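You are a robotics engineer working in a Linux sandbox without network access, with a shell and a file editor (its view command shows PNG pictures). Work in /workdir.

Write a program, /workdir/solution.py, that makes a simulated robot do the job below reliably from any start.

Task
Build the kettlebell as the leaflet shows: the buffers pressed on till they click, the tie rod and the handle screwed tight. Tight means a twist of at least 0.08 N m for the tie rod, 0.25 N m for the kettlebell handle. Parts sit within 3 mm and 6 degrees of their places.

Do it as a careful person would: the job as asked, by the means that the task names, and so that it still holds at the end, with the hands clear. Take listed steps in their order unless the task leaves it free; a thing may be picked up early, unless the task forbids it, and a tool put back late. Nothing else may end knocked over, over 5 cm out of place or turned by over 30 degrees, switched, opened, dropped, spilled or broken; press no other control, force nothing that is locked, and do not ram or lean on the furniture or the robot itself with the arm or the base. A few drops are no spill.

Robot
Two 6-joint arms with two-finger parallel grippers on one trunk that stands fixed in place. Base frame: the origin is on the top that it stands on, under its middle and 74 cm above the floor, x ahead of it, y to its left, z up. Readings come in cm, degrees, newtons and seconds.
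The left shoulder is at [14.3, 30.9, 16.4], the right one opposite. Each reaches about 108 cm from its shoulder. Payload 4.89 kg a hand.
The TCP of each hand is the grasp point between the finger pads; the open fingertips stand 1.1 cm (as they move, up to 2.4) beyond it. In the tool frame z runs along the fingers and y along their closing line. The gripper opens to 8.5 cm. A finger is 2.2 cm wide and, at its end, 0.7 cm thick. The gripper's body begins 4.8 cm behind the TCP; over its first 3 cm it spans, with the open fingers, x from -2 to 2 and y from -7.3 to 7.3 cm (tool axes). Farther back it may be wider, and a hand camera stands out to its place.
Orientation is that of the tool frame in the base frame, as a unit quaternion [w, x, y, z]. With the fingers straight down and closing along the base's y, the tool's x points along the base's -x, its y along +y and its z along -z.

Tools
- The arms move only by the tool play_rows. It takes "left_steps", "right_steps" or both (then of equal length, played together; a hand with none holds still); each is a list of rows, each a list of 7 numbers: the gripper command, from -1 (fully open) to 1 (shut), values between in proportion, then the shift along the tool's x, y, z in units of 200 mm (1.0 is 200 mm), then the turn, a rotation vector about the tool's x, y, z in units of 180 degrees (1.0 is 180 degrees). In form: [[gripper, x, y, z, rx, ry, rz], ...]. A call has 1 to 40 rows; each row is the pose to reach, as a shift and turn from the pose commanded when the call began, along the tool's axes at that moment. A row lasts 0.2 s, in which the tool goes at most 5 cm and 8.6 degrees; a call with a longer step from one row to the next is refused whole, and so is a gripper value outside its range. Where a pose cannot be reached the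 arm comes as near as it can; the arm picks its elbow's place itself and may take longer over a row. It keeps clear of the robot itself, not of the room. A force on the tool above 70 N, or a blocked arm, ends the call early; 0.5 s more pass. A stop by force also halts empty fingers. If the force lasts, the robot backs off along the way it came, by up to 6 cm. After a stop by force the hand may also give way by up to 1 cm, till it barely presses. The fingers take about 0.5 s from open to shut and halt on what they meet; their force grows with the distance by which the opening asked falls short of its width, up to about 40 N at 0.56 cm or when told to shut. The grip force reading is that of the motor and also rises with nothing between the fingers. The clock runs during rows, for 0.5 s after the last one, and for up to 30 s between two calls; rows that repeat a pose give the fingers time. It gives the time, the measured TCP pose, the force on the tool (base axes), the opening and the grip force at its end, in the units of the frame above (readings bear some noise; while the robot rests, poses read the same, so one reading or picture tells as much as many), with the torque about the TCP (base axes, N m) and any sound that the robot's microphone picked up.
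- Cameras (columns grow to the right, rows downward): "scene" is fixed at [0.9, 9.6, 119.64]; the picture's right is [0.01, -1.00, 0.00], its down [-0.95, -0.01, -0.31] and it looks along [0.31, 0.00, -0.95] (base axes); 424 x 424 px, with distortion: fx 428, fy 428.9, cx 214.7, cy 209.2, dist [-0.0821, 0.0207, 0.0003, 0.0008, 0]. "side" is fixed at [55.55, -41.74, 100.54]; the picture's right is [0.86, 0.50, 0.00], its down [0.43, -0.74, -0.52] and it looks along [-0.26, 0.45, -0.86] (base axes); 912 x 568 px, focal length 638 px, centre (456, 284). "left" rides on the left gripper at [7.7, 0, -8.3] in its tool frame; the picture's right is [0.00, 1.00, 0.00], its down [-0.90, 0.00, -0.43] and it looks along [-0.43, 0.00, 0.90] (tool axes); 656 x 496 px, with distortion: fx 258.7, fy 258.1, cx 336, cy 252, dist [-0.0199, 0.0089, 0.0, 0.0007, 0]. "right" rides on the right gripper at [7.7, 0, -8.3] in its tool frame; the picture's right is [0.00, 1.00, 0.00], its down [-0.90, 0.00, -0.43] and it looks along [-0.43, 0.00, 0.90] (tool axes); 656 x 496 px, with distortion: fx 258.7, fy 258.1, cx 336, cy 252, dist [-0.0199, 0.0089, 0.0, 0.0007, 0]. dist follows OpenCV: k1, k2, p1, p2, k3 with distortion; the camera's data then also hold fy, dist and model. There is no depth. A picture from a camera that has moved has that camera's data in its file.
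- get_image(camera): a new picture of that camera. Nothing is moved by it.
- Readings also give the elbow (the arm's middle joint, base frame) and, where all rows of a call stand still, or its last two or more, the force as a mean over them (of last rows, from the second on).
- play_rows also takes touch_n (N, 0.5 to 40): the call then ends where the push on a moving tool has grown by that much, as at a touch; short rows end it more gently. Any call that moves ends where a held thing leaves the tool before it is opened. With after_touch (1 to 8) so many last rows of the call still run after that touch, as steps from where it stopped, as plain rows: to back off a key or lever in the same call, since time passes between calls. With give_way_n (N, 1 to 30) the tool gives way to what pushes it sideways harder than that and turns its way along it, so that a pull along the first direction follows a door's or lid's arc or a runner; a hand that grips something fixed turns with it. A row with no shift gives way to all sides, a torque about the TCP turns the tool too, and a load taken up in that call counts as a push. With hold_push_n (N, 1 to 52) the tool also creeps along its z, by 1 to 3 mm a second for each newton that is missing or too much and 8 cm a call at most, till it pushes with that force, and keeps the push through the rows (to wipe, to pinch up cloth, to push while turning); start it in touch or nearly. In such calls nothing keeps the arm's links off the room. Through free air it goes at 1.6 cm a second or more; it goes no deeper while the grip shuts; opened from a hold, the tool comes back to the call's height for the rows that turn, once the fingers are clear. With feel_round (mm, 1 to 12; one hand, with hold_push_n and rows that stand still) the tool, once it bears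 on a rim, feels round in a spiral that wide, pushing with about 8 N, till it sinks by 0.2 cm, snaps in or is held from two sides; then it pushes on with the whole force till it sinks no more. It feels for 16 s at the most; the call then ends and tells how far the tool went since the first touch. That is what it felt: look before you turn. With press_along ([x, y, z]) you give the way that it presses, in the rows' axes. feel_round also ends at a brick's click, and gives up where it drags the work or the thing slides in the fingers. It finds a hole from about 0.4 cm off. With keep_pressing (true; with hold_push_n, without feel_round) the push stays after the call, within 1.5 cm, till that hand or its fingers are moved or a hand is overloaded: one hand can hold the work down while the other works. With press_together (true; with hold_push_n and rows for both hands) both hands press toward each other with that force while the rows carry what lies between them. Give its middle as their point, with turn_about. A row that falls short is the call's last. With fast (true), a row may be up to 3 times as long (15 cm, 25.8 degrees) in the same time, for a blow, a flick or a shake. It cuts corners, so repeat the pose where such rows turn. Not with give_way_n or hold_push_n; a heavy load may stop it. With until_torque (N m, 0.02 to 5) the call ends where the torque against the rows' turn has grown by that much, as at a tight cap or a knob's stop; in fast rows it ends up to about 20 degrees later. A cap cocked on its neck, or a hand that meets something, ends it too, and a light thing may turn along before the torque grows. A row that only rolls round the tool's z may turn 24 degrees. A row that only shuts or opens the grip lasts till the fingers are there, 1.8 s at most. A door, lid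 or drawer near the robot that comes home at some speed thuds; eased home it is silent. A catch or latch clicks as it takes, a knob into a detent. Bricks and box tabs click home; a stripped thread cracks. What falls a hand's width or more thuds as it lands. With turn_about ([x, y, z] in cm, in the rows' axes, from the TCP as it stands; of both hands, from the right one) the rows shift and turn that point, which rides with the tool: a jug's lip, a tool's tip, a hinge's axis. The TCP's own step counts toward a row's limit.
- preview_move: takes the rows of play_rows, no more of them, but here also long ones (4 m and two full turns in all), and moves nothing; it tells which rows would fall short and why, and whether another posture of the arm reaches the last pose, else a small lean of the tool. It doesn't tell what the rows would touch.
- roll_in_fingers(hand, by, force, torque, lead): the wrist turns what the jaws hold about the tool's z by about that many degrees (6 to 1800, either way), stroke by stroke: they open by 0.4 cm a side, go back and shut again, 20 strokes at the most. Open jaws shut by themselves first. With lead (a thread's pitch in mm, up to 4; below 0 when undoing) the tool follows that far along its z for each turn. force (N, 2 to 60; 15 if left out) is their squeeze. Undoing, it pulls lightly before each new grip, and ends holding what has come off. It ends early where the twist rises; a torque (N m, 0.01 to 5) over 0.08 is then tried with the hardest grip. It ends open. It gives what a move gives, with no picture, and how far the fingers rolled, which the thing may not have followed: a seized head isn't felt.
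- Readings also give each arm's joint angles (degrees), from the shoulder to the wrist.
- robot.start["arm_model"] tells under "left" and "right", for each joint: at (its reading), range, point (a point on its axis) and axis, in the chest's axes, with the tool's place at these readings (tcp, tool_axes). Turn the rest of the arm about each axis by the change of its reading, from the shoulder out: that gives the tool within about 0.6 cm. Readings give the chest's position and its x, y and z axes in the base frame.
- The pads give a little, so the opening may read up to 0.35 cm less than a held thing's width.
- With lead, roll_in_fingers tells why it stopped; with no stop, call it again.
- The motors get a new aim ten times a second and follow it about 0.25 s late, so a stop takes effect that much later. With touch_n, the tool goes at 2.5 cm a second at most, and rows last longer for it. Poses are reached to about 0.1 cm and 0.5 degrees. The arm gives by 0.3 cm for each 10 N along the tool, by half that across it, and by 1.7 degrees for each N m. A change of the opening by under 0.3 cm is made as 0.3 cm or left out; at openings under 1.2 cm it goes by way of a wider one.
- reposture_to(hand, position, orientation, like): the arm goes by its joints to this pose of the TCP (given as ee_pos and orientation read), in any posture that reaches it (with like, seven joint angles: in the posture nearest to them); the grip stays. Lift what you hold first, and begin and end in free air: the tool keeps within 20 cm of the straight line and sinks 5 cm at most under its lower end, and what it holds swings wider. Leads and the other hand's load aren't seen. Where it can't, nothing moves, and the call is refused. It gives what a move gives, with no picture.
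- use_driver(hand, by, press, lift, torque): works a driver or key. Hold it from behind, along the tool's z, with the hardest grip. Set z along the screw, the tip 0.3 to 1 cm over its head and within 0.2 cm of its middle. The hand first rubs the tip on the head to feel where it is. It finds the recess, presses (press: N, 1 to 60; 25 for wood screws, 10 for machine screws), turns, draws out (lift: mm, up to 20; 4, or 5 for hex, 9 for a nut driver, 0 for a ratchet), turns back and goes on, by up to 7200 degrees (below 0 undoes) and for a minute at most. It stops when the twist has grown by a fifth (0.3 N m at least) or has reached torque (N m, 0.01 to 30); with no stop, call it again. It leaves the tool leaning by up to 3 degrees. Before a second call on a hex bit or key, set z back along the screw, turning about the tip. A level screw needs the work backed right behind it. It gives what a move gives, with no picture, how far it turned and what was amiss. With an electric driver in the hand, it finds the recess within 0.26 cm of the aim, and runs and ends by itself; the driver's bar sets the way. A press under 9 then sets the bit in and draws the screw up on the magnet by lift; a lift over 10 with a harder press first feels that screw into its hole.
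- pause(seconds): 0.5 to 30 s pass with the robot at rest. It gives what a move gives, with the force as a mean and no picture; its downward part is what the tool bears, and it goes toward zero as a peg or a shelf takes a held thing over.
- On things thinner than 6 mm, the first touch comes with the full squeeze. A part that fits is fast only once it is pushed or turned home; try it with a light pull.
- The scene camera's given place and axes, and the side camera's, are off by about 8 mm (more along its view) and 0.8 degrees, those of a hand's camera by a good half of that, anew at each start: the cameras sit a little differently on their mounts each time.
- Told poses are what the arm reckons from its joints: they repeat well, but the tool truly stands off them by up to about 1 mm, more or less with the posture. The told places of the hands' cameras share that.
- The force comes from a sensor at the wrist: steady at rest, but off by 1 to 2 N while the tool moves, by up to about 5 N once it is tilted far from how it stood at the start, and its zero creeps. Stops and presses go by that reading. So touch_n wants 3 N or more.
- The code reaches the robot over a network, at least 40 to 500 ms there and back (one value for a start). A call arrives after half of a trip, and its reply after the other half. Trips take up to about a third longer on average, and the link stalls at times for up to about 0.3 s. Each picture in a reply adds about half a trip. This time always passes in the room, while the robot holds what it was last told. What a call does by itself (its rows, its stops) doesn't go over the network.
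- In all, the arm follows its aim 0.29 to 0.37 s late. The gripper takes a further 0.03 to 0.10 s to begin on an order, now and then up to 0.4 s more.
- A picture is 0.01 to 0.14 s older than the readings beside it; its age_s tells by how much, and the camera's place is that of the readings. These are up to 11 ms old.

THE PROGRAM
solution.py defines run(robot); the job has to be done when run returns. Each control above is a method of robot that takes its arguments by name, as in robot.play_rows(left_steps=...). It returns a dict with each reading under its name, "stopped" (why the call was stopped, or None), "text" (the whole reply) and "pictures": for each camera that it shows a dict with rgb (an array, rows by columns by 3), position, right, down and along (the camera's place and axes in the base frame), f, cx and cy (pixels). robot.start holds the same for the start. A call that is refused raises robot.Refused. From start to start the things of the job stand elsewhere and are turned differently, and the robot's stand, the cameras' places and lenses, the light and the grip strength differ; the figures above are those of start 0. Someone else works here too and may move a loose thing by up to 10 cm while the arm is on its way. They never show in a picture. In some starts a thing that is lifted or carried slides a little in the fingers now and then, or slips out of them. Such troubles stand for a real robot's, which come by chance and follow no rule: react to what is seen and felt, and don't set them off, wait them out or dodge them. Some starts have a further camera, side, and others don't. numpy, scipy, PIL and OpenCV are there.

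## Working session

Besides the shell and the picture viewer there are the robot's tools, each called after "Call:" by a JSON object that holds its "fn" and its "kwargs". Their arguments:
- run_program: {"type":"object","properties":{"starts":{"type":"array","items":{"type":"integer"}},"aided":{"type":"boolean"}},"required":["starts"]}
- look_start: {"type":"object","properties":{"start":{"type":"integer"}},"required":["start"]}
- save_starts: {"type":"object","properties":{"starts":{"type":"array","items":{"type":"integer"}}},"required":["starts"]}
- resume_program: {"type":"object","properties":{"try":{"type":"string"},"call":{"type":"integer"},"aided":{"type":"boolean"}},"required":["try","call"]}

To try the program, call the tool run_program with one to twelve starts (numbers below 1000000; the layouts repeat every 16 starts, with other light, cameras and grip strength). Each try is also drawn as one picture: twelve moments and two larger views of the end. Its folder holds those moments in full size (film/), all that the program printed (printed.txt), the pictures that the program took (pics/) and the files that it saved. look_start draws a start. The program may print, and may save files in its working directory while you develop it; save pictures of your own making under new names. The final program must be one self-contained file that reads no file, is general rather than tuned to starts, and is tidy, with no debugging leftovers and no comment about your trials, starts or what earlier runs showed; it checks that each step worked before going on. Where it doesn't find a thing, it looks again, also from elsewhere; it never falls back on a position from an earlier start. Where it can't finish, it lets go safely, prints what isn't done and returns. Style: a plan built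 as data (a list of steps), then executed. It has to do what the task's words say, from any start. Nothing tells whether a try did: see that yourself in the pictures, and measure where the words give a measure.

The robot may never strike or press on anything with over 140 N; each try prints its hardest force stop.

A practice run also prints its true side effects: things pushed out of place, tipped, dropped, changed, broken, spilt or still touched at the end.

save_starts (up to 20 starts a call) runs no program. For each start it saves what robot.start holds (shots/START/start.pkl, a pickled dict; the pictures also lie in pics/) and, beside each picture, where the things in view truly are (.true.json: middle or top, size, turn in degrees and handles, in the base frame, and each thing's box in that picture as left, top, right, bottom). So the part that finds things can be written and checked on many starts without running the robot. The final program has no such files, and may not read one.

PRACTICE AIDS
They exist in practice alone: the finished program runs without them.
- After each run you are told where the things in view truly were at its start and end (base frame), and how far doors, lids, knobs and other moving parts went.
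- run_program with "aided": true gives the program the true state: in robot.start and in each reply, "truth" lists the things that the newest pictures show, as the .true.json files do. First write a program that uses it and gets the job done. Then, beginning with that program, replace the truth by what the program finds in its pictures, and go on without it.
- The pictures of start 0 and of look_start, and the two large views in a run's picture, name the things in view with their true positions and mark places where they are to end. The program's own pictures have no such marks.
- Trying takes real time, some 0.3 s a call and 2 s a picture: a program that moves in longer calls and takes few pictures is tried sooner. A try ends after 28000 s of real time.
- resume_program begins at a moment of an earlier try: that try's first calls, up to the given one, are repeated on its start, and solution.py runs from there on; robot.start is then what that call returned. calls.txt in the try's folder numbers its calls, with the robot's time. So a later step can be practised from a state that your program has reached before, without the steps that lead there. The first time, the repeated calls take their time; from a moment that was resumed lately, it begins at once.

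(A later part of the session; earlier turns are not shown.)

```bash
cd /workdir && cat src/p1.py src/p3.py
```

```text
"""Builds the kettlebell of the leaflet with two arms and their hand cameras.

Lengths are in cm, angles in degrees, forces in N and torques in N m; places
are in the robot's base frame. A part's own frame has its origin in the middle
of its foot and its z along its axis. The job itself is PLAN, at the end.
"""
import contextlib
import copy
import itertools
import math
import re
from dataclasses import dataclass, replace

import cv2
import numpy as np
from scipy import ndimage
from scipy.spatial.distance import cdist
from scipy.spatial.transform import Rotation

HANDS = ("left", "right")
OTHER = {"left": "right", "right": "left"}
X, Y, Z = np.eye(3)


class Setback(Exception):
    """An attempt failed in a way that allows another one; a place tells where to look again."""

    def __init__(self, reason, place=None):
        super().__init__(reason)
        self.place = place


class NoWay(Setback):
    """A pose was not reached, for want of a free path."""


class Stuck(Exception):
    """The job cannot go on."""


# ---------------------------------------------------------------- geometry

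def turn(vector):
    """The matrix of a rotation vector."""
    return Rotation.from_rotvec(np.radians(vector)).as_matrix()


def turn_vector(matrix):
    return np.degrees(Rotation.from_matrix(matrix).as_rotvec())


def about(axis, angles):
    """The matrices of turns about axis 0, 1 or 2, for any array of angles."""
    a = np.radians(angles)
    i, j = (axis + 1) % 3, (axis + 2) % 3
    m = np.zeros(np.shape(a) + (3, 3))
    m[..., axis, axis] = 1
    m[..., i, i] = m[..., j, j] = np.cos(a)
    m[..., j, i], m[..., i, j] = np.sin(a), -np.sin(a)
    return m


def dot(a, b):
    return np.einsum("...i,...i", a, b)


def length(v):
    return np.sqrt(dot(v, v))


def unit(v):
    return v / (length(v)[..., None] + 1e-9)


def heading(angle):
    """Level unit vectors at these angles from the x axis."""
    return about(2, angle)[..., 0]


def bearing(v):
    return math.degrees(math.atan2(v[1], v[0]))


def wrap(angle, period=360):
    return (angle + period / 2) % period - period / 2


class Pose:
    """A place p and an orientation R; `@` chains poses or maps points."""

    def __init__(self, p=(0, 0, 0), R=np.eye(3)):
        self.p, self.R = np.array(p, float), R

    def __matmul__(self, other):
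        if isinstance(other, Pose):
            return Pose(self @ other.p, self.R @ other.R)
        return np.asarray(other) @ self.R.T + self.p

    def inverse(self):
        return Pose(-self.p @ self.R, self.R.T)

    def shifted(self, by):
        return Pose(self.p + by, self.R)

    def raised(self, by):
        return self.shifted(by * Z)

    def toward(self, other, share):
        spin = turn_vector(self.R.T @ other.R)
        return Pose(self.p + share * (other.p - self.p), self.R @ turn(share * spin))

    def gap(self, other):
        """The distance and the angle to another pose."""
        return length(self.p - other.p), length(turn_vector(self.R.T @ other.R))

    @property
    def yaw(self):
        return bearing(self.R[:, 0])

    @property
    def lean(self):
        """The angle of its z axis from straight up."""
        return math.degrees(math.acos(np.clip(self.R[2, 2], -1, 1)))


def upright(p, yaw=0):
    return Pose(p, about(2, yaw))


def downward(p, yaw=0, tilt=0):
    """A tool pose with the fingers down; a tilt swings them toward the camera's side."""
    return Pose(p, about(2, yaw) @ np.diag([-1., 1, -1]) @ about(1, tilt))


# ---------------------------------------------------------------- the arms

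SHOULDER = np.array([6, -42, 16.4])  # of the right arm; the left one is its mirror image
UPPER_ARM, FOREARM, WRIST_SIDE, WRIST_AHEAD, WRIST_TO_TCP = 42.5, 39.2, 13.4, 10, 24.2
TOOL_AT_ZERO = np.array([[-1., 0, 0], [0, 0, 1], [0, 1, 0]])
MIRROR = {"left": np.array([1., -1, 1]), "right": np.ones(3)}
JOINT_RANGE = np.array([[-165, -90, 10, -60, 15, -170], [165, 108, 157.5, 268, 165, 170]])
FULL_OPENING = 8.5


def joints_for(hand, pose):
    """The joint angles that reach a tool pose with the elbow up, or None."""
    m = MIRROR[hand]
    R = pose.R * np.outer(m, m)
    wrist = pose.p * m - WRIST_TO_TCP * R[:, 2] - SHOULDER
    reach = math.hypot(wrist[0], wrist[1])
    if reach < WRIST_SIDE + 2:
        return None
    q1 = bearing(wrist) - math.degrees(math.asin(WRIST_SIDE / reach))
    R = about(2, -q1) @ R
    q5 = math.degrees(math.acos(np.clip(R[1, 2], -1, 1)))
    pitch = math.atan2(-R[0, 2], -R[2, 2])
    out = math.sqrt(reach ** 2 - WRIST_SIDE ** 2) - WRIST_AHEAD * math.cos(pitch)
    up = wrist[2] + WRIST_AHEAD * math.sin(pitch)
    bend = (out ** 2 + up ** 2 - UPPER_ARM ** 2 - FOREARM ** 2) / (2 * UPPER_ARM * FOREARM)
    if abs(bend) > 1:
        return None
    q3 = math.acos(bend)
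    q2 = math.atan2(out, up) - math.atan2(FOREARM * math.sin(q3), UPPER_ARM + FOREARM * bend)
    q4 = wrap(math.degrees(q2 + q3 - pitch) - 104) + 104
    roll = (about(1, math.degrees(pitch)) @ about(0, -q5)).T @ R @ TOOL_AT_ZERO.T
    q6 = math.degrees(math.atan2(roll[0, 2], roll[0, 0]))
    q = np.array([q1, math.degrees(q2), math.degrees(q3), q4, q5, q6])
    return q if np.all((q > JOINT_RANGE[0]) & (q < JOINT_RANGE[1])) else None


def link_frames(hand, q):
    """Places (n, 5, 3) and axes (n, 5, 3, 3) of the four links and the tool, for n postures."""
    q = np.atleast_2d(q)
    A = about(2, q[:, 0])
    B = A @ about(1, q[:, 1])
    C = B @ about(1, q[:, 2])
    D = C @ about(1, -q[:, 3])
    E = D @ about(0, -q[:, 4]) @ about(1, q[:, 5]) @ TOOL_AT_ZERO
    shoulder = np.tile(SHOULDER, (len(q), 1))
    elbow = shoulder + UPPER_ARM * B[..., 2]
    wrist = elbow + FOREARM * C[..., 2] + WRIST_SIDE * A[..., 1]
    tcp = wrist + WRIST_AHEAD * D[..., 0] + WRIST_TO_TCP * E[..., 2]
    m = MIRROR[hand]
    return (np.stack([shoulder, shoulder, elbow, wrist, tcp], 1) * m,
            np.stack([A, B, C, D, E * m], 1) * m[:, None])


def tool_poses(hand, q):
    places, axes = link_frames(hand, q)
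    return [Pose(p, R) for p, R in zip(places[:, 4], axes[:, 4])]


def fingertip(opening):
    """How far the fingertips stand beyond the TCP."""
    return math.sqrt(5.715 ** 2 - (opening / 2 - 0.49) ** 2) - 3.29


# ---------------------------------------------------------------- collision model

def beads(*rods):
    """Balls (x, y, z, radius) strung along each rod (one end, other end, radius)."""
    balls = []
    for a, b, r in rods:
        count = math.ceil(length(np.subtract(a, b)) / r) + 1
        balls += [[*p, r] for p in np.linspace(a, b, count)]
    return np.array(balls)


LINKS = (
    beads(((0, 0, -16), (0, 0, -13), 7.7), ((0, 0, -9), (0, 0, 2.5), 6.5)),
    beads(((0, 7, 0), (0, 16, 0), 6.5), ((0, 13.8, 6), (0, 13.8, 37), 5.2),
          ((0, 1, 42.5), (0, 16, 42.5), 6.5)),
    beads(((0, 0.7, 6), (0, 0.7, 35), 4.3), ((0, -1.5, 39.2), (0, 9, 39.2), 4.6)),
    beads(((-2, 0, 0), (6, 0, 0), 4.6)),
)
COLUMN, _, FOREARM_END, WRIST = np.cumsum([len(link) for link in LINKS])
NO_BALLS = np.zeros((0, 4))
BENCH_SIZE = np.array([80, 118.5])
PALM = beads(((0, 0, -26.5), (0, 0, -9.5), 4.5),
             ((8, -1.2, -9.8), (8, 1.2, -9.8), 2.4), ((5, 0, -12), (5, 0, -12), 2.6),
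             ((-5.5, -1.5, -10), (-5.5, 1.5, -10), 3))
MAST = beads(((0, 0, 0), (0, 0, 3), 5.3), ((-12, -1.2, 8.5), (5.5, -1.2, 8.5), 2.7),
             ((-12, 1.2, 8.5), (5.5, 1.2, 8.5), 2.7), ((0, 0, 11), (-15, 0, 70), 3.2),
             ((-15, 0, 72), (-6, 0, 92), 6), ((0, -5, 100), (0, 5, 100), 13))


def finger_balls(opening):
    """The balls of both fingers in the tool frame, down to the pads' lowest edges."""
    tip, y = fingertip(opening), opening / 2
    rods = [((x, y + 0.3, tip - 0.5), (x, y + 0.3, tip - 1.5), 0.55) for x in (-0.7, 0, 0.7)]
    rods += [((x, y + 0.5, tip - 2.3), (x, y + 0.7, tip - 3.2), 0.85) for x in (-0.5, 0.5)]
    rods += [((0, y + 1.2, tip - 4.9), (0, 4.5 + 0.125 * opening, -6.6), 1.9)]
    one = beads(*rods)
    return np.vstack([one, one * [1, -1, 1, 1]])


def arm_balls(hand, q, on_tool):
    """The balls (n, m, 4) of an arm's links and of what rides on its tool, for n postures."""
    places, axes = link_frames(hand, q)
    groups = []
    for k, balls in enumerate((*LINKS, on_tool)):
        centres = places[:, None, k] + balls[:, :3] @ axes[:, k].transpose(0, 2, 1)
        groups.append(np.dstack([centres, np.broadcast_to(balls[:, 3], centres.shape[:2])]))
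    return np.concatenate(groups, axis=1).astype(np.float32)


def ball_gaps(a, b):
    """For each set of balls in a (n, m, 4), its least gap to the balls b (k, 4)."""
    flat = a.reshape(-1, 4)
    gaps = (cdist(flat[:, :3], b[:, :3]) - b[:, 3]).min(axis=1, initial=99) - flat[:, 3]
    return gaps.reshape(a.shape[:2]).min(axis=1)


@dataclass
class Room:
    """The bench, given by the corner of its two walls, which may lie farther left by the doubt."""
    corner: tuple = (65, 54)
    doubt: float = 18

    def gaps(self, balls):
        """For each set of balls, its gaps to the leaflet, both walls and the bench on the right."""
        x, y, z, r = np.moveaxis(balls - [*self.corner, 0, 0], -1, 0)
        leaflet = np.max([0.86 * (-20.6 - x) + 0.51 * z, z - 26.5, -81 - y, y + 39 - self.doubt], axis=0)
        clutter = np.max([x + 56, y + 125 - self.doubt, z - 32], axis=0)
        return (np.array([leaflet, -x, -y, clutter]) - r).min(axis=-1).T

    def on_bench(self, point):
        """Whether a point lies over the bench, and not right at one of its open edges."""
        return np.all(point[:2] - self.corner > 2.5 - BENCH_SIZE)


# ---------------------------------------------------------------- driving the arms

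ROW_SHIFT, ROW_TURN, ROWS_PER_CALL = 4.5, 8.0, 20
POSE_NOISE = np.diag([0.04] * 3 + [math.radians(0.22)] * 3) ** 2


class Arms:
    """Plays poses as rows. Rows count from the commanded pose, which no reading tells,
    so a Kalman filter keeps track of it (the aim)."""

    def __init__(self, robot):
        self.robot, self.reading = robot, robot.start
        self.aim, self.doubt = {}, {}
        self.clicks = 0   # the fits that were heard to click home, less those that popped off again
        self.grip = {hand: 1 - 2 * min(self.opening(hand) / FULL_OPENING, 1) for hand in HANDS}
        for hand in HANDS:
            self.reset_aim(hand)

    def pose(self, hand):
        w, *xyz = self.reading[hand + "_orientation"]
        return Pose(self.reading[hand + "_ee_pos"], Rotation.from_quat([*xyz, w]).as_matrix())

    def joints(self, hand):
        return np.delete(self.reading[hand + "_joint angles"], 2)

    def opening(self, hand):
        return self.reading[hand + "_width"]

    def force(self, hand):
        return np.array(self.reading[hand + "_force"])

    def torque(self, hand):
        return np.array(self.reading[hand + "_torque"])

    def reset_aim(self, hand):
        self.aim[hand], self.doubt[hand] = self.pose(hand), 2 * POSE_NOISE

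    def advance_aim(self, hand, target, free):
        carry = np.eye(6)
        carry[:3, 3:] = np.cross(np.eye(3), target.p - self.aim[hand].p).T
        doubt = carry @ self.doubt[hand] @ carry.T + 0.02 * POSE_NOISE
        if free:
            seen = self.pose(hand)
            miss = np.r_[seen.p - target.p, np.radians(turn_vector(seen.R @ target.R.T))]
            gain = doubt @ np.linalg.inv(doubt + POSE_NOISE)
            fix, doubt = gain @ miss, doubt - gain @ doubt
            target = Pose(target.p + fix[:3], turn(np.degrees(fix[3:])) @ target.R)
        self.aim[hand], self.doubt[hand] = target, doubt

    def rows(self, hand, poses):
        steps = (self.aim[hand].inverse() @ pose for pose in poses)
        return {hand + "_steps": [[self.grip[hand], *np.r_[step.p / 20, turn_vector(step.R) / 180].tolist()]
                                  for step in steps]}

    def reaches(self, hand, poses):
        return not poses or "fall short" not in self.robot.preview_move(**self.rows(hand, poses))["text"]

    def play(self, hand, poses, free=True, **options):
        """One call; `free` says that the tool touches nothing. Returns why it stopped, or None."""
        self.reading = self.robot.play_rows(**self.rows(hand, poses), **options)
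        start, stopped = self.aim[hand], self.reading["stopped"]
        heard = " ".join(re.findall(r"heard.*", self.reading["text"]))
        self.clicks += bool(re.search("snap|click", heard)) - ("pop" in heard)
        if stopped and "left the tool" in stopped:
            self.reset_aim(hand)
            raise Setback("the part slipped out of the fingers")
        distance, angle = self.pose(hand).gap(poses[-1])
        if stopped and "row's line" in stopped:
            way = poses[-1].p - start.p
            share = (self.pose(hand).p - start.p) @ way / max(way @ way, 1e-6)
            self.advance_aim(hand, start.toward(poses[-1], share), free=False)
        elif stopped or "hold_push_n" in options or "give_way_n" in options:
            self.reset_aim(hand)
        elif free and (distance > 0.8 or angle > 2.5):
            self.reset_aim(hand)
            raise NoWay("the arm fell short")
        else:
            self.advance_aim(hand, poses[-1], free)
        return stopped

    def follow(self, hand, poses, **options):
        calls = math.ceil(len(poses) / ROWS_PER_CALL)
        for k in range(calls):
            stopped = self.play(hand, poses[k * len(poses) // calls:(k + 1) * len(poses) // calls],
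                                **options)
            if stopped:
                return stopped
        return None

    def line(self, hand, target, step=ROW_SHIFT, **options):
        distance, angle = self.aim[hand].gap(target)
        count = max(1, math.ceil(max(distance / step, angle / ROW_TURN)))
        poses = [self.aim[hand].toward(target, k / count) for k in range(1, count + 1)]
        return self.follow(hand, poses + [target], **options)

    def move(self, hand, target, step=ROW_SHIFT, **options):
        """A line that has to be played to its end."""
        if self.line(hand, target, step, **options):
            raise Setback("the hand met something", self.pose(hand).p)

    def rise(self, hand, by):
        self.move(hand, self.aim[hand].raised(by), step=2.5)

    def jaws(self, hand, opening):
        """Opens the fingers to this width; 0 grips."""
        self.grip[hand] = 1 - 2 * opening / FULL_OPENING
        self.play(hand, [self.aim[hand]] * 2, free=False)

    def roll(self, hand, **options):
        """Rolls what is between the fingers; returns how far, and whether it has come tight."""
        self.reading = self.robot.roll_in_fingers(hand=hand, **options)
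        self.reset_aim(hand)
        return abs(self.reading.get("fingers rolled", 0)), "rose to the torque" in self.reading["text"]


def joint_line(a, b, step=4):
    return np.linspace(a, b, max(2, math.ceil(np.abs(b - a).max() / step) + 1))


def refuges():
    """Postures in which an idle arm can wait, with its hand high."""
    shapes = ((-35, 115, 80), (-15, 95, 80), (5, 75, 80), (25, 55, 80), (0, 50, 50), (10, 25, 125))
    return np.array([[q1, q2, q3, q4, 90, 0] for q1 in range(-75, 91, 15) for q2, q3, q4 in shapes], float)


@dataclass
class Way:
    """Tool poses that are free to go through, how good that way is, and what it is for."""
    hand: str
    poses: list
    merit: float
    purpose: object


def best_of(ways):
    return sorted(filter(None, ways), key=lambda way: -way.merit)[:40]


class Mover:
    """Finds and plays free paths, and has the other arm make way."""
    ARM_GAP, LEAST_BERTH, ROOM_GAP, THING_GAP, CLOSE_GAP, HIGH_FLOOR = 1.5, 2.5, 1.0, 2.0, 0.4, 18.0

    def __init__(self, arms, obstacles):
        self.arms, self.obstacles = arms, obstacles
        self.room, self.floor = Room(), self.HIGH_FLOOR
        self.load = {hand: NO_BALLS for hand in HANDS}
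        self.refuges = refuges()
        self.dice, self.whim = np.random.default_rng(0), 0   # chance adds up to the whim to a way's merit
        self.fixed = {hand: np.vstack([MAST, self.balls(OTHER[hand], np.zeros(6))[0, :COLUMN]])
                      for hand in HANDS}

    def balls(self, hand, q, opening=None):
        """An arm as it is now, or empty with this opening."""
        load = self.load[hand] if opening is None else NO_BALLS
        return arm_balls(hand, q, np.vstack([PALM, finger_balls(opening or self.arms.opening(hand)), load]))

    def standing(self, hand):
        return self.balls(hand, self.arms.joints(hand))[0]

    def slack(self, hand, q, opening=None, ignore=()):
        """For each posture, the spare room toward the robot, the room's bounds, the things and the
        floor of travel. Given an opening, it is that of a hand at work close to things."""
        balls = self.balls(hand, q, opening)
        moving = balls[:, COLUMN:]
        own = balls[:, WRIST + 2:, None] - balls[:, None, :FOREARM_END - 5] * [1, 1, 1, -1]
        robot = np.minimum((length(own[..., :3]) - own[..., 3]).min(axis=(1, 2)),
                           ball_gaps(moving, self.fixed[hand]))
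        things = ball_gaps(moving, self.obstacles(ignore)) - (self.CLOSE_GAP if opening else self.THING_GAP)
        height = (balls[..., 2] - balls[..., 3])[:, FOREARM_END:].min(axis=1)
        return np.c_[robot - self.ARM_GAP, self.room.gaps(moving) - self.ROOM_GAP, things,
                     20 * height if opening else height - self.floor]

    def way(self, hand, poses, opening=None, ignore=(), cost=0, purpose=None, snug=False):
        """The way through these poses, the better the roomier and nearer it is; None unless free.
        A snug way may all but graze the things."""
        postures = [joints_for(hand, pose) for pose in poses]
        if any(q is None for q in postures) or np.abs(np.diff(postures, axis=0)).max(initial=0) > 120:
            return None
        slack = self.slack(hand, np.array(postures), opening, ignore).min(axis=0)
        slack[-2] += snug * (self.CLOSE_GAP - 0.1)
        trip = np.abs(postures[0] - self.arms.joints(hand))
        merit = slack.clip(max=2.5).sum() - trip.max() / 150 - trip[1] / 100 - cost
        merit += self.whim * self.dice.random()
        return Way(hand, poses, merit, purpose) if slack.min() >= 0 else None

    def paths(self, hand, a, b):
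        """Joint paths from a to b: straight, then over raised or drawn-in postures."""
        ends = tool_poses(hand, np.array([a, b]))
        yield joint_line(a, b)
        for rise in (3, 7, 12, 18, 26):
            top = max(end.p[2] for end in ends) + rise - 3
            vias = [joints_for(hand, end.raised(max(0, top - end.p[2]))) for end in ends]
            if all(via is not None for via in vias):
                middle = (vias[0] + vias[1]) / 2
                for bow in (0, 15, -15, 30, -30):
                    stops = [a, vias[0], middle + bow * np.array([0, 1, -1, 0, 0, 0]), vias[1], b]
                    yield np.vstack([joint_line(p, q)[:-1] for p, q in zip(stops, stops[1:])
                                     if np.abs(p - q).max() > 0.01] + [b])
        for via in self.refuges[np.argsort(np.abs(self.refuges - (a + b) / 2)[:, :3].sum(axis=1))]:
            via = np.r_[via[:5], (a[5] + b[5]) / 2]
            yield np.vstack([joint_line(a, via)[:-1], joint_line(via, b)])

    def route(self, hand, goal, avoid=None):
        """A free joint path to the goal, or None. No part of it is tighter than its ends."""
        start = self.arms.joints(hand)
        ends = self.slack(hand, np.array([start, goal]))
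        least = ends.min(axis=0).clip(max=0) - 0.3
        least[-2] = max(least[-2], -self.THING_GAP - 0.3)
        if ends[1, :-2].min() < -0.5:
            return None
        if avoid is not None and ball_gaps(self.balls(hand, goal), avoid)[0] < self.ARM_GAP:
            return None
        for path in self.paths(hand, start, goal):
            if np.any((path < JOINT_RANGE[0] - 3) | (path > JOINT_RANGE[1] + 3)):
                continue
            if np.all(self.slack(hand, path) >= least):
                gaps = [9] if avoid is None else ball_gaps(self.balls(hand, path), avoid)
                if min(gaps) >= min(self.ARM_GAP, gaps[0] - 0.3):
                    return path
        return None

    def hiding_places(self, hand, postures, berth=6):
        """The postures of the other arm that keep out of these, by a berth if they can; nearest first."""
        other = OTHER[hand]
        here = self.arms.joints(other)
        swept = self.balls(hand, postures).reshape(-1, 4)
        swept = swept[swept[:, 3] > 0.8]
        places = self.refuges[self.slack(other, self.refuges).min(axis=1) > 1]
        places[:, 5] = here[5]
        places = np.vstack([here, places[np.argsort(np.abs(places - here)[:, :4].sum(axis=1))]])
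        balls = self.balls(other, places)
        gaps = ball_gaps(balls[:, COLUMN:], swept)
        return places[gaps >= np.clip(gaps.max() - 0.3, self.LEAST_BERTH, berth)]

    def can_clear(self, way):
        return len(self.hiding_places(way.hand, [joints_for(way.hand, pose) for pose in way.poses])) > 0

    def make_way(self, hand, postures, berth=6):
        """Gets the other arm clear of these postures; returns whether that could be done."""
        other = OTHER[hand]
        for place in self.hiding_places(hand, postures, berth)[:6]:
            if np.allclose(place, self.arms.joints(other)):
                return True
            path = self.route(other, place, avoid=self.standing(hand))
            if path is not None:
                self.drive(other, path)
                return True
        return False

    def stand_off(self, hand):
        """Takes an arm well away from the other one."""
        self.make_way(OTHER[hand], self.arms.joints(OTHER[hand]), berth=20)

    def drive(self, hand, path):
        fine = np.vstack([joint_line(p, q, 0.4)[1:] for p, q in zip(path, path[1:])])
        poses = tool_poses(hand, fine)
        rows, last = [], self.arms.aim[hand]
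        for pose, after in zip(poses, poses[1:]):
            distance, angle = last.gap(after)
            if distance > ROW_SHIFT or angle > ROW_TURN:
                rows.append(last := pose)
        if self.arms.follow(hand, rows + [poses[-1]] * 2):
            raise Setback("the arm met something", self.arms.pose(hand).p)

    def travel(self, hand, target, then=(), past=False):
        """Takes the tool to a pose. The other arm makes way, for the poses in `then` too.
        Where it can't, or is to be passed where it stands, the path goes round it."""
        postures = [joints_for(hand, pose) for pose in (target, *then)]
        path = None if any(q is None for q in postures) else self.route(hand, postures[0])
        if path is not None and (past or not self.make_way(hand, np.vstack([path[3::2], *postures]))):
            clear = past or self.make_way(hand, np.array(postures))
            path = self.route(hand, postures[0], self.standing(OTHER[hand])) if clear else None
        if path is None:
            raise NoWay("there is no free way")
        try:
            self.drive(hand, path)
        except NoWay:
            if not past:
                self.stand_off(OTHER[hand])
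            raise

    def enter(self, ways, past=False):
        """Travels to the start of the best way that can be got to, and returns that way or None."""
        for way in best_of(ways):
            try:
                self.travel(way.hand, way.poses[0], way.poses[1:], past)
                if self.arms.reaches(way.hand, way.poses[1:]):
                    return way
            except NoWay:
                continue
        return None
```

```bash
cd /workdir && cat src/p2.py
```

```text
# ---------------------------------------------------------------- the parts
# An outline maps places of an eye (..., 1, 3) to points on a part's contours,
# their tangents, and whether they face the eye; all in the part's own frame.

SEAT_RING = 4.1
SEATS = SEAT_RING * heading(np.arange(0, 360, 60))


def edge(points, tangents, face, wall, graze=0.07):
    """A sharp edge between a face and a wall; left out where the wall shows as a mere sliver."""
    def outline(eye):
        ray = unit(eye - points)
        to_face, to_wall = dot(ray, face), dot(ray, wall)
        return points + 0 * ray, tangents + 0 * ray, (to_face * to_wall < 0) | (to_wall > graze)
    return outline


def rim(radius, z, face=1, wall=1, count=None, graze=0.07):
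    """The edge of a face that looks up (1) or down (-1), at an outer (1) or inner (-1) wall."""
    out = heading(np.linspace(0, 360, count or round(14 + 7 * radius), endpoint=False))
    return edge(radius * out + z * Z, np.cross(Z, out), face * Z, wall * out, graze)


def hexagon(radius, z, face=1, wall=1):
    """The same for the rounded hexagon that runs at this distance round the six seats."""
    angles, shares = [-15, 0, 15] + [30] * 7, np.r_[0, 0, 0, np.linspace(0, 1, 7)][:, None]
    out = np.vstack([heading(np.add(angles, 60 * k)) for k in range(6)])
    spine = np.vstack([SEATS[k - 1] + shares * (SEATS[k] - SEATS[k - 1]) for k in (1, 2, 3, 4, 5, 0)])
    return edge(spine + radius * out + z * Z, np.cross(Z, out), face * Z, wall * out)


def streak(a, b, count):
    """A straight line that shows from all sides."""
    return edge(np.linspace(a, b, count), unit(np.subtract(b, a)), Z, -Z)


def bar(points, radius):
    """Both silhouettes of a round bar along these points."""
    tangents = np.tile(unit(np.gradient(points, axis=0)), (2, 1))
    sides = np.repeat([[1], [-1]], len(points), axis=0)
    points = np.tile(points, (2, 1))

    def outline(eye):
        ray = eye - points
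        ray = ray - tangents * dot(ray, tangents)[..., None]
        sine = (radius / length(ray)[..., None]).clip(max=1)
        out = sine * unit(ray) + sides * np.sqrt(1 - sine ** 2) * np.cross(tangents, unit(ray))
        return points + radius * out, tangents + 0 * ray, sine[..., 0] < 0.8
    return outline


def barrel(radius, low, high, count):
    return bar(np.linspace(low * Z, high * Z, count), radius)


def dome(radius, centre, low, high):
    """The silhouette of a ball, between two heights."""
    cosines, sines, _ = heading(np.arange(0, 360, 4)).T[..., None]

    def outline(eye):
        ray = eye - centre * Z
        sine = (radius / length(ray)[..., None]).clip(max=1)
        u = unit(np.cross(ray, X))
        v = np.cross(unit(ray), u)
        out = sine * unit(ray) + np.sqrt(1 - sine ** 2) * (cosines * u + sines * v)
        points = centre * Z + radius * out
        return points, cosines * v - sines * u, (points[..., 2] > low) & (points[..., 2] < high)
    return outline


def screened(z, clear, inner):
    """What shows of an outline past the plane at height z. The test `clear` is given the eye's
    height over that plane and the radius at which each line of sight crosses it."""
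    def outline(eye):
        points, tangents, seen = inner(eye)
        crossing = points + (eye - points) * (z - points[..., 2:]) / (eye[..., 2:] - points[..., 2:])
        return points, tangents, seen & clear(eye[..., 2] - z, length(crossing[..., :2]))
    return outline


def moved(inner, by):
    def outline(eye):
        points, tangents, seen = inner(eye - by)
        return points + by, tangents, seen
    return outline


def joined(*outlines):
    def outline(eye):
        points, tangents, seen = zip(*(part(eye) for part in outlines))
        return np.concatenate(points, -2), np.concatenate(tangents, -2), np.concatenate(seen, -1)
    return outline


def handle_loop(count):
    """The middle line of the handle's bar, a trapezium with round corners, from boss to boss."""
    slant = 12.44
    corners = (((3.53, 0, 3.74), 2.06, -90, -slant), ((3.21, 0, 6.74), 3.01, -slant, 90))
    half = np.vstack([(2.6, 0, 1.68), *(centre + radius * heading(np.linspace(a, b, 12))[:, [0, 2, 1]]
                                        for centre, radius, a, b in corners)])
    line = np.vstack([half, half[::-1] * [-1, 1, 1]])
    run = np.r_[0, np.cumsum(length(np.diff(line, axis=0)))]
    return np.transpose([np.interp(np.linspace(0, run[-1], count), run, c) for c in line.T])


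def red(r, g, b, white):
    return r > 1.6 * np.maximum(g, b) + 5


def yellow(r, g, b, white):
    return (g > 1.25 * b + 3) & (r > 0.95 * g) & (r < 1.5 * g)


def blue(r, g, b, white):
    return (b > 1.7 * r + 5) & (b > 1.3 * g)


def dark(r, g, b, white):
    return np.maximum(r, b) < 0.55 * white


def any_colour(r, g, b, white):
    return g >= 0


def grey(r, g, b, white):
    return (np.abs(r - b) < 0.25 * g) & (g > 0.25 * white)


@dataclass(eq=False)
class Kind:
    name: str
    outline: object
    tint: object          # tells the pixels that have its colour
    core: np.ndarray      # points inside it
    body: np.ndarray      # balls that cover it
    radius: float         # it stays within this of its z axis
    rests: tuple          # how it can rest, best first, each with the turn that brings it round
    telltale: object = None   # the outline that tells its two ends apart
    sheen: object = None      # lines across which its brightness changes, which show best when it lies

    @property
    def middle(self):
        return self.core.mean(axis=0)

    @property
    def flip(self):
        """The move that swaps its ends."""
        return Pose(2 * self.middle, about(0, 180))

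    def shines(self, pose):
        return self.sheen is not None and 45 < pose.lean < 135


@dataclass(eq=False)
class Thing:
    """A part; its pose is in the frame of the robot, the tool that holds it or the base it is in."""
    kind: Kind
    pose: Pose
    proof: float = 0   # how much speaks for its ends being this way round

    @property
    def middle(self):
        return self.pose @ self.kind.middle

    @property
    def balls(self):
        return placed(self.kind.body, self.pose)


def placed(balls, pose):
    return np.c_[pose @ balls[:, :3], balls[:, 3]]


def lying(pitch, z):
    return Pose(z * Z, about(0, pitch))


def girdle(radius, z, size, count):
    return np.c_[radius * heading(np.arange(count) * 360 / count) + z * Z, np.full(count, size)]


HOLE = rim(1.77, 2.8, wall=-1, count=18)
TUBE_TOP = joined(rim(1.285, 5.6), rim(0.83, 5.6, wall=-1))
WEIGHT_TOP = joined(rim(1.68, 6.85), rim(0.57, 7.42, count=12))
BUFFER_TOP = rim(1.155, 1.14, count=30, graze=1)
BOWL = joined(rim(8.18, 6.6, graze=0.35), dome(8.18, 6.6, 1, 6.6), rim(7.66, 6.6, wall=-1))
SOCKET = screened(6.6, lambda over, radius: radius < 7.5,
                  joined(hexagon(2.17, 4.4, wall=-1), rim(0.5, 2.4, wall=-1)))
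PIN = screened(6.85, lambda over, radius: (over > 0) | (radius > 1.8),
               joined(barrel(0.57, 7, 7.3, 3), rim(0.57, 7.42, count=16, graze=1)))
PIN_HOLE = screened(-2, lambda over, radius: over < 0, rim(0.62, 0, face=-1, wall=-1))
ROD_TIP = joined(barrel(0.475, 14.2, 15.7, 5), rim(0.35, 16.1, count=22))
BENCH = joined(streak((0, -118.5, 0), (-80, -118.5, 0), 30), streak((0, -118.5, 0), (0, 0, 0), 40),
               streak((0, 0, 0), (-80, 0, 0), 30), streak((-80, -118.5, 0), (-80, 0, 0), 30),
               streak((-20.6, -80.8, 0), (-20.6, -39, 0), 20))

BASE = Kind(
    "base",
    joined(BOWL, SOCKET),
    dark, girdle(5.5, 5, 0, 8)[:, :3], np.vstack([girdle(7.45, 5.85, 0.95, 40), girdle(5.6, 3.4, 2, 16)]),
    8.2, ((Pose(), 60),))
CARRIER = Kind(
    "carrier",
    joined(hexagon(2.09, 2.8), hexagon(2.05, 0, face=-1), TUBE_TOP, *(moved(HOLE, seat) for seat in SEATS)),
    yellow, girdle(1.9, 2.5, 0, 6)[:, :3],
    np.vstack([girdle(4.6, 1.5, 1.9, 12), beads(((0, 0, 1.5), (0, 0, 4.5), 1.5))]), 6.2, ((Pose(), 60),))
WEIGHT = Kind(
    "weight",
    joined(WEIGHT_TOP, barrel(1.69, 0.6, 6.4, 9), rim(1.67, 0.03, face=-1)),
    grey, np.array([2 * Z, 4.88 * Z]), beads(((0, 0, 1.5), (0, 0, 5.8), 1.85)), 1.7,
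    ((Pose(), 0), (lying(90, 1.69), 180)), PIN,
    joined(*(barrel(radius, 0.9, 6, 6) for radius in (0.3, 0.75, 1.2))))
BUFFER = Kind(
    "buffer",
    joined(BUFFER_TOP, rim(1.16, 0.05, face=-1, count=30, graze=1), barrel(1.19, 0.4, 0.8, 2)),
    red, np.array([0.59 * Z]), girdle(0.5, 0.6, 0.8, 5), 1.2,
    ((Pose(), 0), (lying(90, 1.19), 180)), PIN_HOLE)
ROD = Kind(
    "tie rod",
    joined(barrel(0.75, 2.5, 12.3, 22), rim(0.75, 1.27, face=-1, count=30), ROD_TIP),
    yellow, np.array([5.5 * Z, 8.4 * Z]), beads(((0, 0, 0.9), (0, 0, 15.4), 0.85)), 0.75,
    ((Pose(), 0), (lying(90, 0.75), 180)), ROD_TIP)
SHELL = Kind(
    "shell",
    joined(dome(8.14, 0.74, 1.0, 8.0), rim(2.167, 9.85), rim(0.54, 9.85, wall=-1)),
    blue, girdle(4.5, 5, 0, 6)[:, :3],
    np.vstack([girdle(4.3, 3.2, 3.8, 8), [[0, 0, 5, 4], [0, 0, 8, 2.6]]]), 8.2, ((Pose(), 0),))
HANDLE = Kind(
    "handle",
    joined(bar(handle_loop(56), 1.277), barrel(2.03, 0.2, 0.4, 2), rim(2.03, 0, face=-1), rim(2.03, 2.96)),
    dark, handle_loop(12), np.vstack([np.c_[handle_loop(24), np.full(24, 1.4)], [0, 0, 1.5, 2.3]]), 8.1,
    ((lying(96.4, 2.4), 360), (Pose(), 180)))


# ---------------------------------------------------------------- seeing

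def grain(image):
    """How sure an edge is near each pixel, as a vector at twice its normal's angle."""
    image = cv2.GaussianBlur(image, (0, 0), 0.7)
    gx, gy = (cv2.Sobel(image, -1, *order, scale=1 / 8) for order in ((1, 0), (0, 1)))
    xx, yy, xy = dot(gx, gx), dot(gy, gy), dot(gx, gy)
    return cv2.GaussianBlur(np.dstack([xx - yy, 2 * xy]) / (xx + yy + 4)[..., None], (0, 0), 1.3)


def colour_cast(image):
    """The factors that make the table, which fills most of a picture's bright parts, a plain grey."""
    pixels = image[::8, ::8].reshape(-1, 3)
    low, high = np.percentile(pixels[:, 1], (65, 90))
    table = np.median(pixels[(pixels[:, 1] >= low) & (pixels[:, 1] <= high)], axis=0) + 1
    return (table[1] / table).clip(0.8, 1.25)


class View:
    """A picture of a hand camera, with the tools' poses and a coarse depth map of what hides things."""
    CELL = 4

    def __init__(self, picture, hand, tools, mounts):
        self.hand, self.tools, self.mounts = hand, tools, mounts
        self.image = cv2.GaussianBlur(picture["rgb"].astype(np.float32), (0, 0), 0.6)
        self.grain = grain(self.image)
        self.focus = np.array([picture["f"], picture.get("fy", picture["f"])])
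        self.centre = np.array([picture["cx"], picture["cy"]])
        self.lens = np.array(picture.get("dist", np.zeros(5)))
        self.size = np.array(self.image.shape[1::-1])
        self.colours = self.image * colour_cast(self.image)
        self.white = np.percentile(self.image[::8, ::8, 1], 85)
        cells = np.mgrid[:self.size[1] // self.CELL + 1, :self.size[0] // self.CELL + 1][::-1]
        flat = ((np.dstack(cells) + 0.5) * self.CELL - self.centre) / self.focus
        self.rays = unit(np.dstack([flat, np.ones(flat.shape[:2])])).astype(np.float32)
        self.depth = np.full(flat.shape[:2], np.inf)

    def behind(self, balls):
        """The same view, with whatever lies behind these balls counted as hidden."""
        centres, radii = self.camera.inverse() @ balls[:, :3], balls[:, 3]
        ahead = centres[:, 2] > np.maximum(radii, 0.5 * length(centres) - radii)
        along = self.rays @ centres[ahead].T.astype(np.float32)
        hit = along > np.sqrt(dot(centres, centres)[ahead] - radii[ahead] ** 2)
        view = copy.copy(self)
        view.depth = np.minimum(self.depth, np.where(hit, along, np.inf).min(axis=-1, initial=np.inf))
        return view

    def bare(self):
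        """The same view, with nothing counted as hidden."""
        view = copy.copy(self)
        view.depth = np.full_like(self.depth, np.inf)
        return view

    @property
    def camera(self):
        return self.tools[self.hand] @ self.mounts[self.hand]

    def project(self, points):
        """Pixels of points in the camera's frame, and whether they are in plain view."""
        flat = (points[..., :2] / points[..., 2:].clip(1)).clip(-3, 3)
        x, y, square = flat[..., :1], flat[..., 1:], dot(flat, flat)[..., None]
        k1, k2, p1, p2, k3 = self.lens
        flat = flat * (1 + square * (k1 + square * (k2 + square * k3)) + 2 * p1 * y + 2 * p2 * x)
        pixels = (flat + square * [p2, p1]) * self.focus + self.centre
        inside = np.all((pixels > 4) & (pixels < self.size - 5), axis=-1) & (points[..., 2] > 1)
        return pixels, inside & (self.pick(self.depth, pixels / self.CELL - 0.5) > length(points))

    @staticmethod
    def pick(image, pixels):
        column, row = np.moveaxis(np.rint(pixels).astype(int), -1, 0)
        return image[row.clip(0, image.shape[0] - 1), column.clip(0, image.shape[1] - 1)]

    def trace(self, outline, pose, camera=None):
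        """Pixels, normals and visibility of an outline; the pose may have many places."""
        camera = camera or self.camera
        eye = ((camera.p - pose.p) @ pose.R)[..., None, :]
        points, tangents, seen = outline(eye)
        R = pose.R.T @ camera.R
        points, tangents = (points - eye) @ R, tangents @ R
        pixels, clear = self.project(points)
        along = tangents[..., :2] * points[..., 2:] - points[..., :2] * tangents[..., 2:]
        return pixels, unit(along)[..., ::-1] * [1, -1], seen & clear

    def tinted(self, tint):
        return tint(*np.moveaxis(self.colours, -1, 0), self.white)

    def shows(self, tint, point):
        """Whether the picture has this colour at a point."""
        return tint(*self.pick(self.colours, self.project(self.camera.inverse() @ point)[0]), self.white)

    def edges(self, pixels, normals, span):
        """Offsets along the normals to the best edges within a span, and whether there is one."""
        offsets = np.arange(-span - 1.5, span + 1.6, 0.25)
        line = pixels[:, None] + offsets[:, None] * normals[:, None]
        side = normals[:, None, ::-1] * [1, -1]
        profile = sum(cv2.remap(self.image, (line + k * side).astype(np.float32), None, cv2.INTER_LINEAR,
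                                borderMode=cv2.BORDER_REPLICATE) for k in (-1, 0, 1)) / 3
        slope = 4 * length(ndimage.gaussian_filter1d(profile, 2, axis=1, order=1))
        before, here, after = slope[:, 5:-7], slope[:, 6:-6], slope[:, 7:-5]
        merit = here * ((here > before) & (here >= after)) / (1 + (1.5 * offsets[6:-6] / span) ** 2)
        best = np.arange(len(pixels)), merit.argmax(axis=1)
        shift = (after - before)[best] / np.maximum((2 * here - before - after)[best], 1e-6) / 8
        return offsets[6:-6][best[1]] + shift.clip(-0.2, 0.2), (merit[best] > 0) & (here[best] > 2)


def nudged(pose, x):
    """A pose shifted by x[:3] and turned by x[3:], about its own origin."""
    return Pose(pose.p + x[:3], turn(x[3:6]) @ pose.R)


def adjust(views, trace, spread, spans):
    """Finds the numbers x, each 0 give or take its spread, for which trace(view, x) lies on
    the pictures' edges. Also gives, for each view, the points seen and those on an edge."""
    spread = np.array(spread, float)
    x, steps = np.zeros(len(spread)), np.diag(spread)[spread > 0]
    for span in spans:
        misses, slopes, counts = [np.zeros(0)], [steps[:0, spread > 0]], []
        for view in views:
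            pixels, normals, seen = trace(view, x)
            offsets, found = view.edges(pixels, normals, span)
            use = seen & found
            misses.append(offsets[use])
            slopes.append(np.transpose([1e3 * dot(trace(view, x + step / 1e3)[0] - pixels, normals)[use]
                                        for step in steps]))
            counts.append((seen.sum(), (use & (np.abs(offsets) < 0.8)).sum()))
        miss, slope = np.concatenate(misses), np.vstack(slopes)
        scaled, move = x[spread > 0] / spread[spread > 0], np.zeros(len(steps))
        for _ in range(10):
            weighted = slope.T / (0.3 + (span / 5) ** 2) / (1 + ((miss - slope @ move) * 5 / span) ** 2)
            move = np.linalg.solve(weighted @ slope + np.eye(len(steps)), weighted @ miss - scaled)
        x = x + move @ steps
    return x, np.reshape(counts, (-1, 2))


def support(counts):
    """The share of an outline's points that lie on edges; few points count for less."""
    seen, matched = counts.sum(axis=0)
    return matched / (seen + 8)


def fit(views, outline, pose, spread, spans=(5, 3, 2, 1.5)):
    """The pose near a guess that puts an outline on the pictures' edges, and its support."""
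    x, counts = adjust(views, lambda view, x: view.trace(outline, nudged(pose, x)), spread, spans)
    return nudged(pose, x), support(counts)


def ends_swapped(views, thing):
    """Adds up what pictures show of a part's telltale, and swaps its ends if that speaks against them."""
    def evidence(pose):
        _, counts = adjust(views, lambda view, x: view.trace(thing.kind.telltale, nudged(pose, x)),
                           (0.05, 0.05, 0, 0, 0, 0), (2, 1.5))
        return counts[:, 1].sum() - 0.6 * counts[:, 0].sum()

    if thing.kind.telltale is None or (thing.pose.lean < 10 and thing.kind is not BUFFER):
        return False
    swapped = thing.pose @ thing.kind.flip
    thing.proof += evidence(thing.pose) - evidence(swapped)
    if thing.proof >= -1:
        return False
    thing.pose, thing.proof = swapped, -thing.proof
    return True


def top_is_smooth(view, pose):
    """Whether a weight that seems upright shows no pin, in a picture from close above."""
    area = np.vstack([radius * heading(np.arange(0, 360, 20)) + 7.2 * Z for radius in (0.3, 0.55, 0.8)])
    pixels, _ = view.project(view.camera.inverse() @ (pose @ area))
    return length(view.pick(view.grain, pixels)).mean() < 0.2


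def likeness(views, outline, middle, places, R):
    """How well an outline, at each of many places, runs along edges."""
    total, count = np.zeros((2, len(places)))
    for view in views:
        shown = np.flatnonzero(view.project(view.camera.inverse() @ (places + R @ middle))[1])
        for some in np.array_split(shown, len(shown) // 2000 + 1):
            pixels, normals, seen = view.trace(outline, Pose(places[some], R))
            nx, ny = np.moveaxis(normals, -1, 0)
            cosine, sine = np.moveaxis(view.pick(view.grain, pixels), -1, 0)
            total[some] += dot(cosine * (nx * nx - ny * ny) + sine * 2 * nx * ny, seen)
            count[some] += seen.sum(axis=-1)
    return total / (count + 20)


def table_grid(low, high, cell):
    return np.dstack(np.meshgrid(*map(np.arange, low, high, (cell, cell)), 0, indexing="ij"))


def settle(views, kind, guess, spread, thorough):
    """The best pose near a guess, and how sure that is; if thorough, from many starts round it."""
    starts = [0 * Z, *(0.7 * heading(np.arange(0, 360, 60))), *(1.3 * heading(np.arange(30, 390, 30)))]
    best = guess, 0
    for start in starts if thorough else starts[:1]:
        pose, sure = fit(views, kind.outline, guess.shifted(start), spread)
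        if kind.shines(pose):
            sheen = likeness(views, kind.sheen, kind.middle, pose.p[None], pose.R)[0]
            sure *= np.clip(2.2 * sheen, 0.7 if len(views) == 1 else 0, 1)   # one picture may miss it
        if sure > best[1] + 0.04:
            best = pose, sure
        if sure > (0.65 if kind.shines(pose) else 0.45) or best[1] < 0.12:
            break
    return best


def guesses(views, kind, rest, period, low, high):
    """Rough poses in which a kind may rest between two corners, each after its score.
    Its colour narrows down the places and turns; among these its outline decides."""
    cell, margin = 0.5, 20
    grid = table_grid(np.subtract(low, margin * cell), np.add(high, margin * cell), cell)
    grid = grid + (rest @ kind.middle) * Z
    hits, looks = np.zeros((2, *grid.shape[:2]))
    for view in views:
        pixels, seen = view.project(view.camera.inverse() @ grid)
        hits += seen & view.pick(view.tinted(kind.tint), pixels)
        looks += seen
    hull = hits / (looks + 0.1)
    if kind.tint is dark:
        hull += 0.25 - ndimage.uniform_filter(hull, 61).clip(0.25)
    outline = joined(kind.outline, kind.sheen) if kind.shines(rest) else kind.outline
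    places = grid[margin:-margin, margin:-margin]
    best, turns = np.zeros((2, *places.shape[:2]))
    for yaw in np.arange(0, max(period, 1), 7.5 if kind.radius > 2 or kind is ROD else 15):
        R = about(2, yaw) @ rest.R
        cells = np.rint((kind.core - kind.middle) @ R[:2].T / cell).astype(int) + margin
        gate = np.mean([hull[i:i + len(best), j:j + best.shape[1]] for i, j in cells], axis=0) > 0.7
        score = np.zeros(best.shape)
        score[gate] = likeness(views, outline, kind.middle, places[gate] - R @ kind.middle, R)
        turns[score > best], best = yaw, np.maximum(best, score)
    for peak in map(tuple, np.argwhere((best > 0.08) & (best == ndimage.maximum_filter(best, 7)))):
        R = about(2, turns[peak]) @ rest.R
        yield best[peak], Pose(places[peak] - R @ kind.middle, R)


def leading(scored, count):
    return [pose for _, pose in sorted(scored, key=lambda each: -each[0])[:count]]


def search(views, kind, low, high, tries, rests=slice(None)):
    """Poses of a kind on the table, in some or all of its rests, each with how sure it is."""
    return [settle(views, kind, guess, (1, 1, 0, 0, 0, 8 * bool(period)), kind.shines(guess))
            for rest, period in kind.rests[rests]
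            for guess in leading(guesses(views, kind, rest, period, low, high), tries)]


def search_aloft(views, kind, low, high, pitches, possible):
    """The same for a part that has fallen on other things, and so may be at any height and pitch."""
    kind, found = replace(kind, tint=any_colour) if kind is WEIGHT else kind, []
    for pitch in pitches:
        R, period = about(0, pitch), 360 if pitch % 90 else 180 if pitch else kind.rests[0][1]
        heights = np.arange(2, 14.5 if kind is SHELL else 12, 1.2 if pitch else 0.6)
        rests = [Pose(z * Z - R @ kind.middle, R) for z in heights]
        scored = [each for rest in rests for each in guesses(views, kind, rest, period, low, high)]
        starts = []
        for guess in leading(scored, None):
            if possible(Thing(kind, guess)) and all(guess.gap(start)[0] > 1.5 for start in starts):
                starts.append(guess)
        found += [settle(views, kind, guess, (1, 1, 1, 10, 10, 8 * bool(period)), bool(pitch))
                  for guess in starts[:4]]
    return found


def bench_corner(views):
    places = table_grid((56, 46), (82, 80), 0.5).reshape(-1, 3)
    score = likeness(views, BENCH, np.array([-40, -60, 0]), places, np.eye(3))
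    return places[score.argmax(), :2] if score.max() > 0.25 else None


def calibrated(views, mount, outline, pose):
    """The mount of a camera, and the pose of an upright thing that it saw from many sides."""
    def trace(view, x):
        camera = view.tools[view.hand] @ nudged(mount, x[6:])
        return view.trace(outline, nudged(pose, x), camera=camera)

    spread = (1, 1, 0, 0, 0, 5, 0.5, 0.5, 0.5, 0.6, 0.6, 0.6)
    x, counts = adjust(views, trace, spread, (12, 8, 6, 4, 3, 2, 1.5, 1.5))
    return nudged(mount, x[6:]), nudged(pose, x), counts
```

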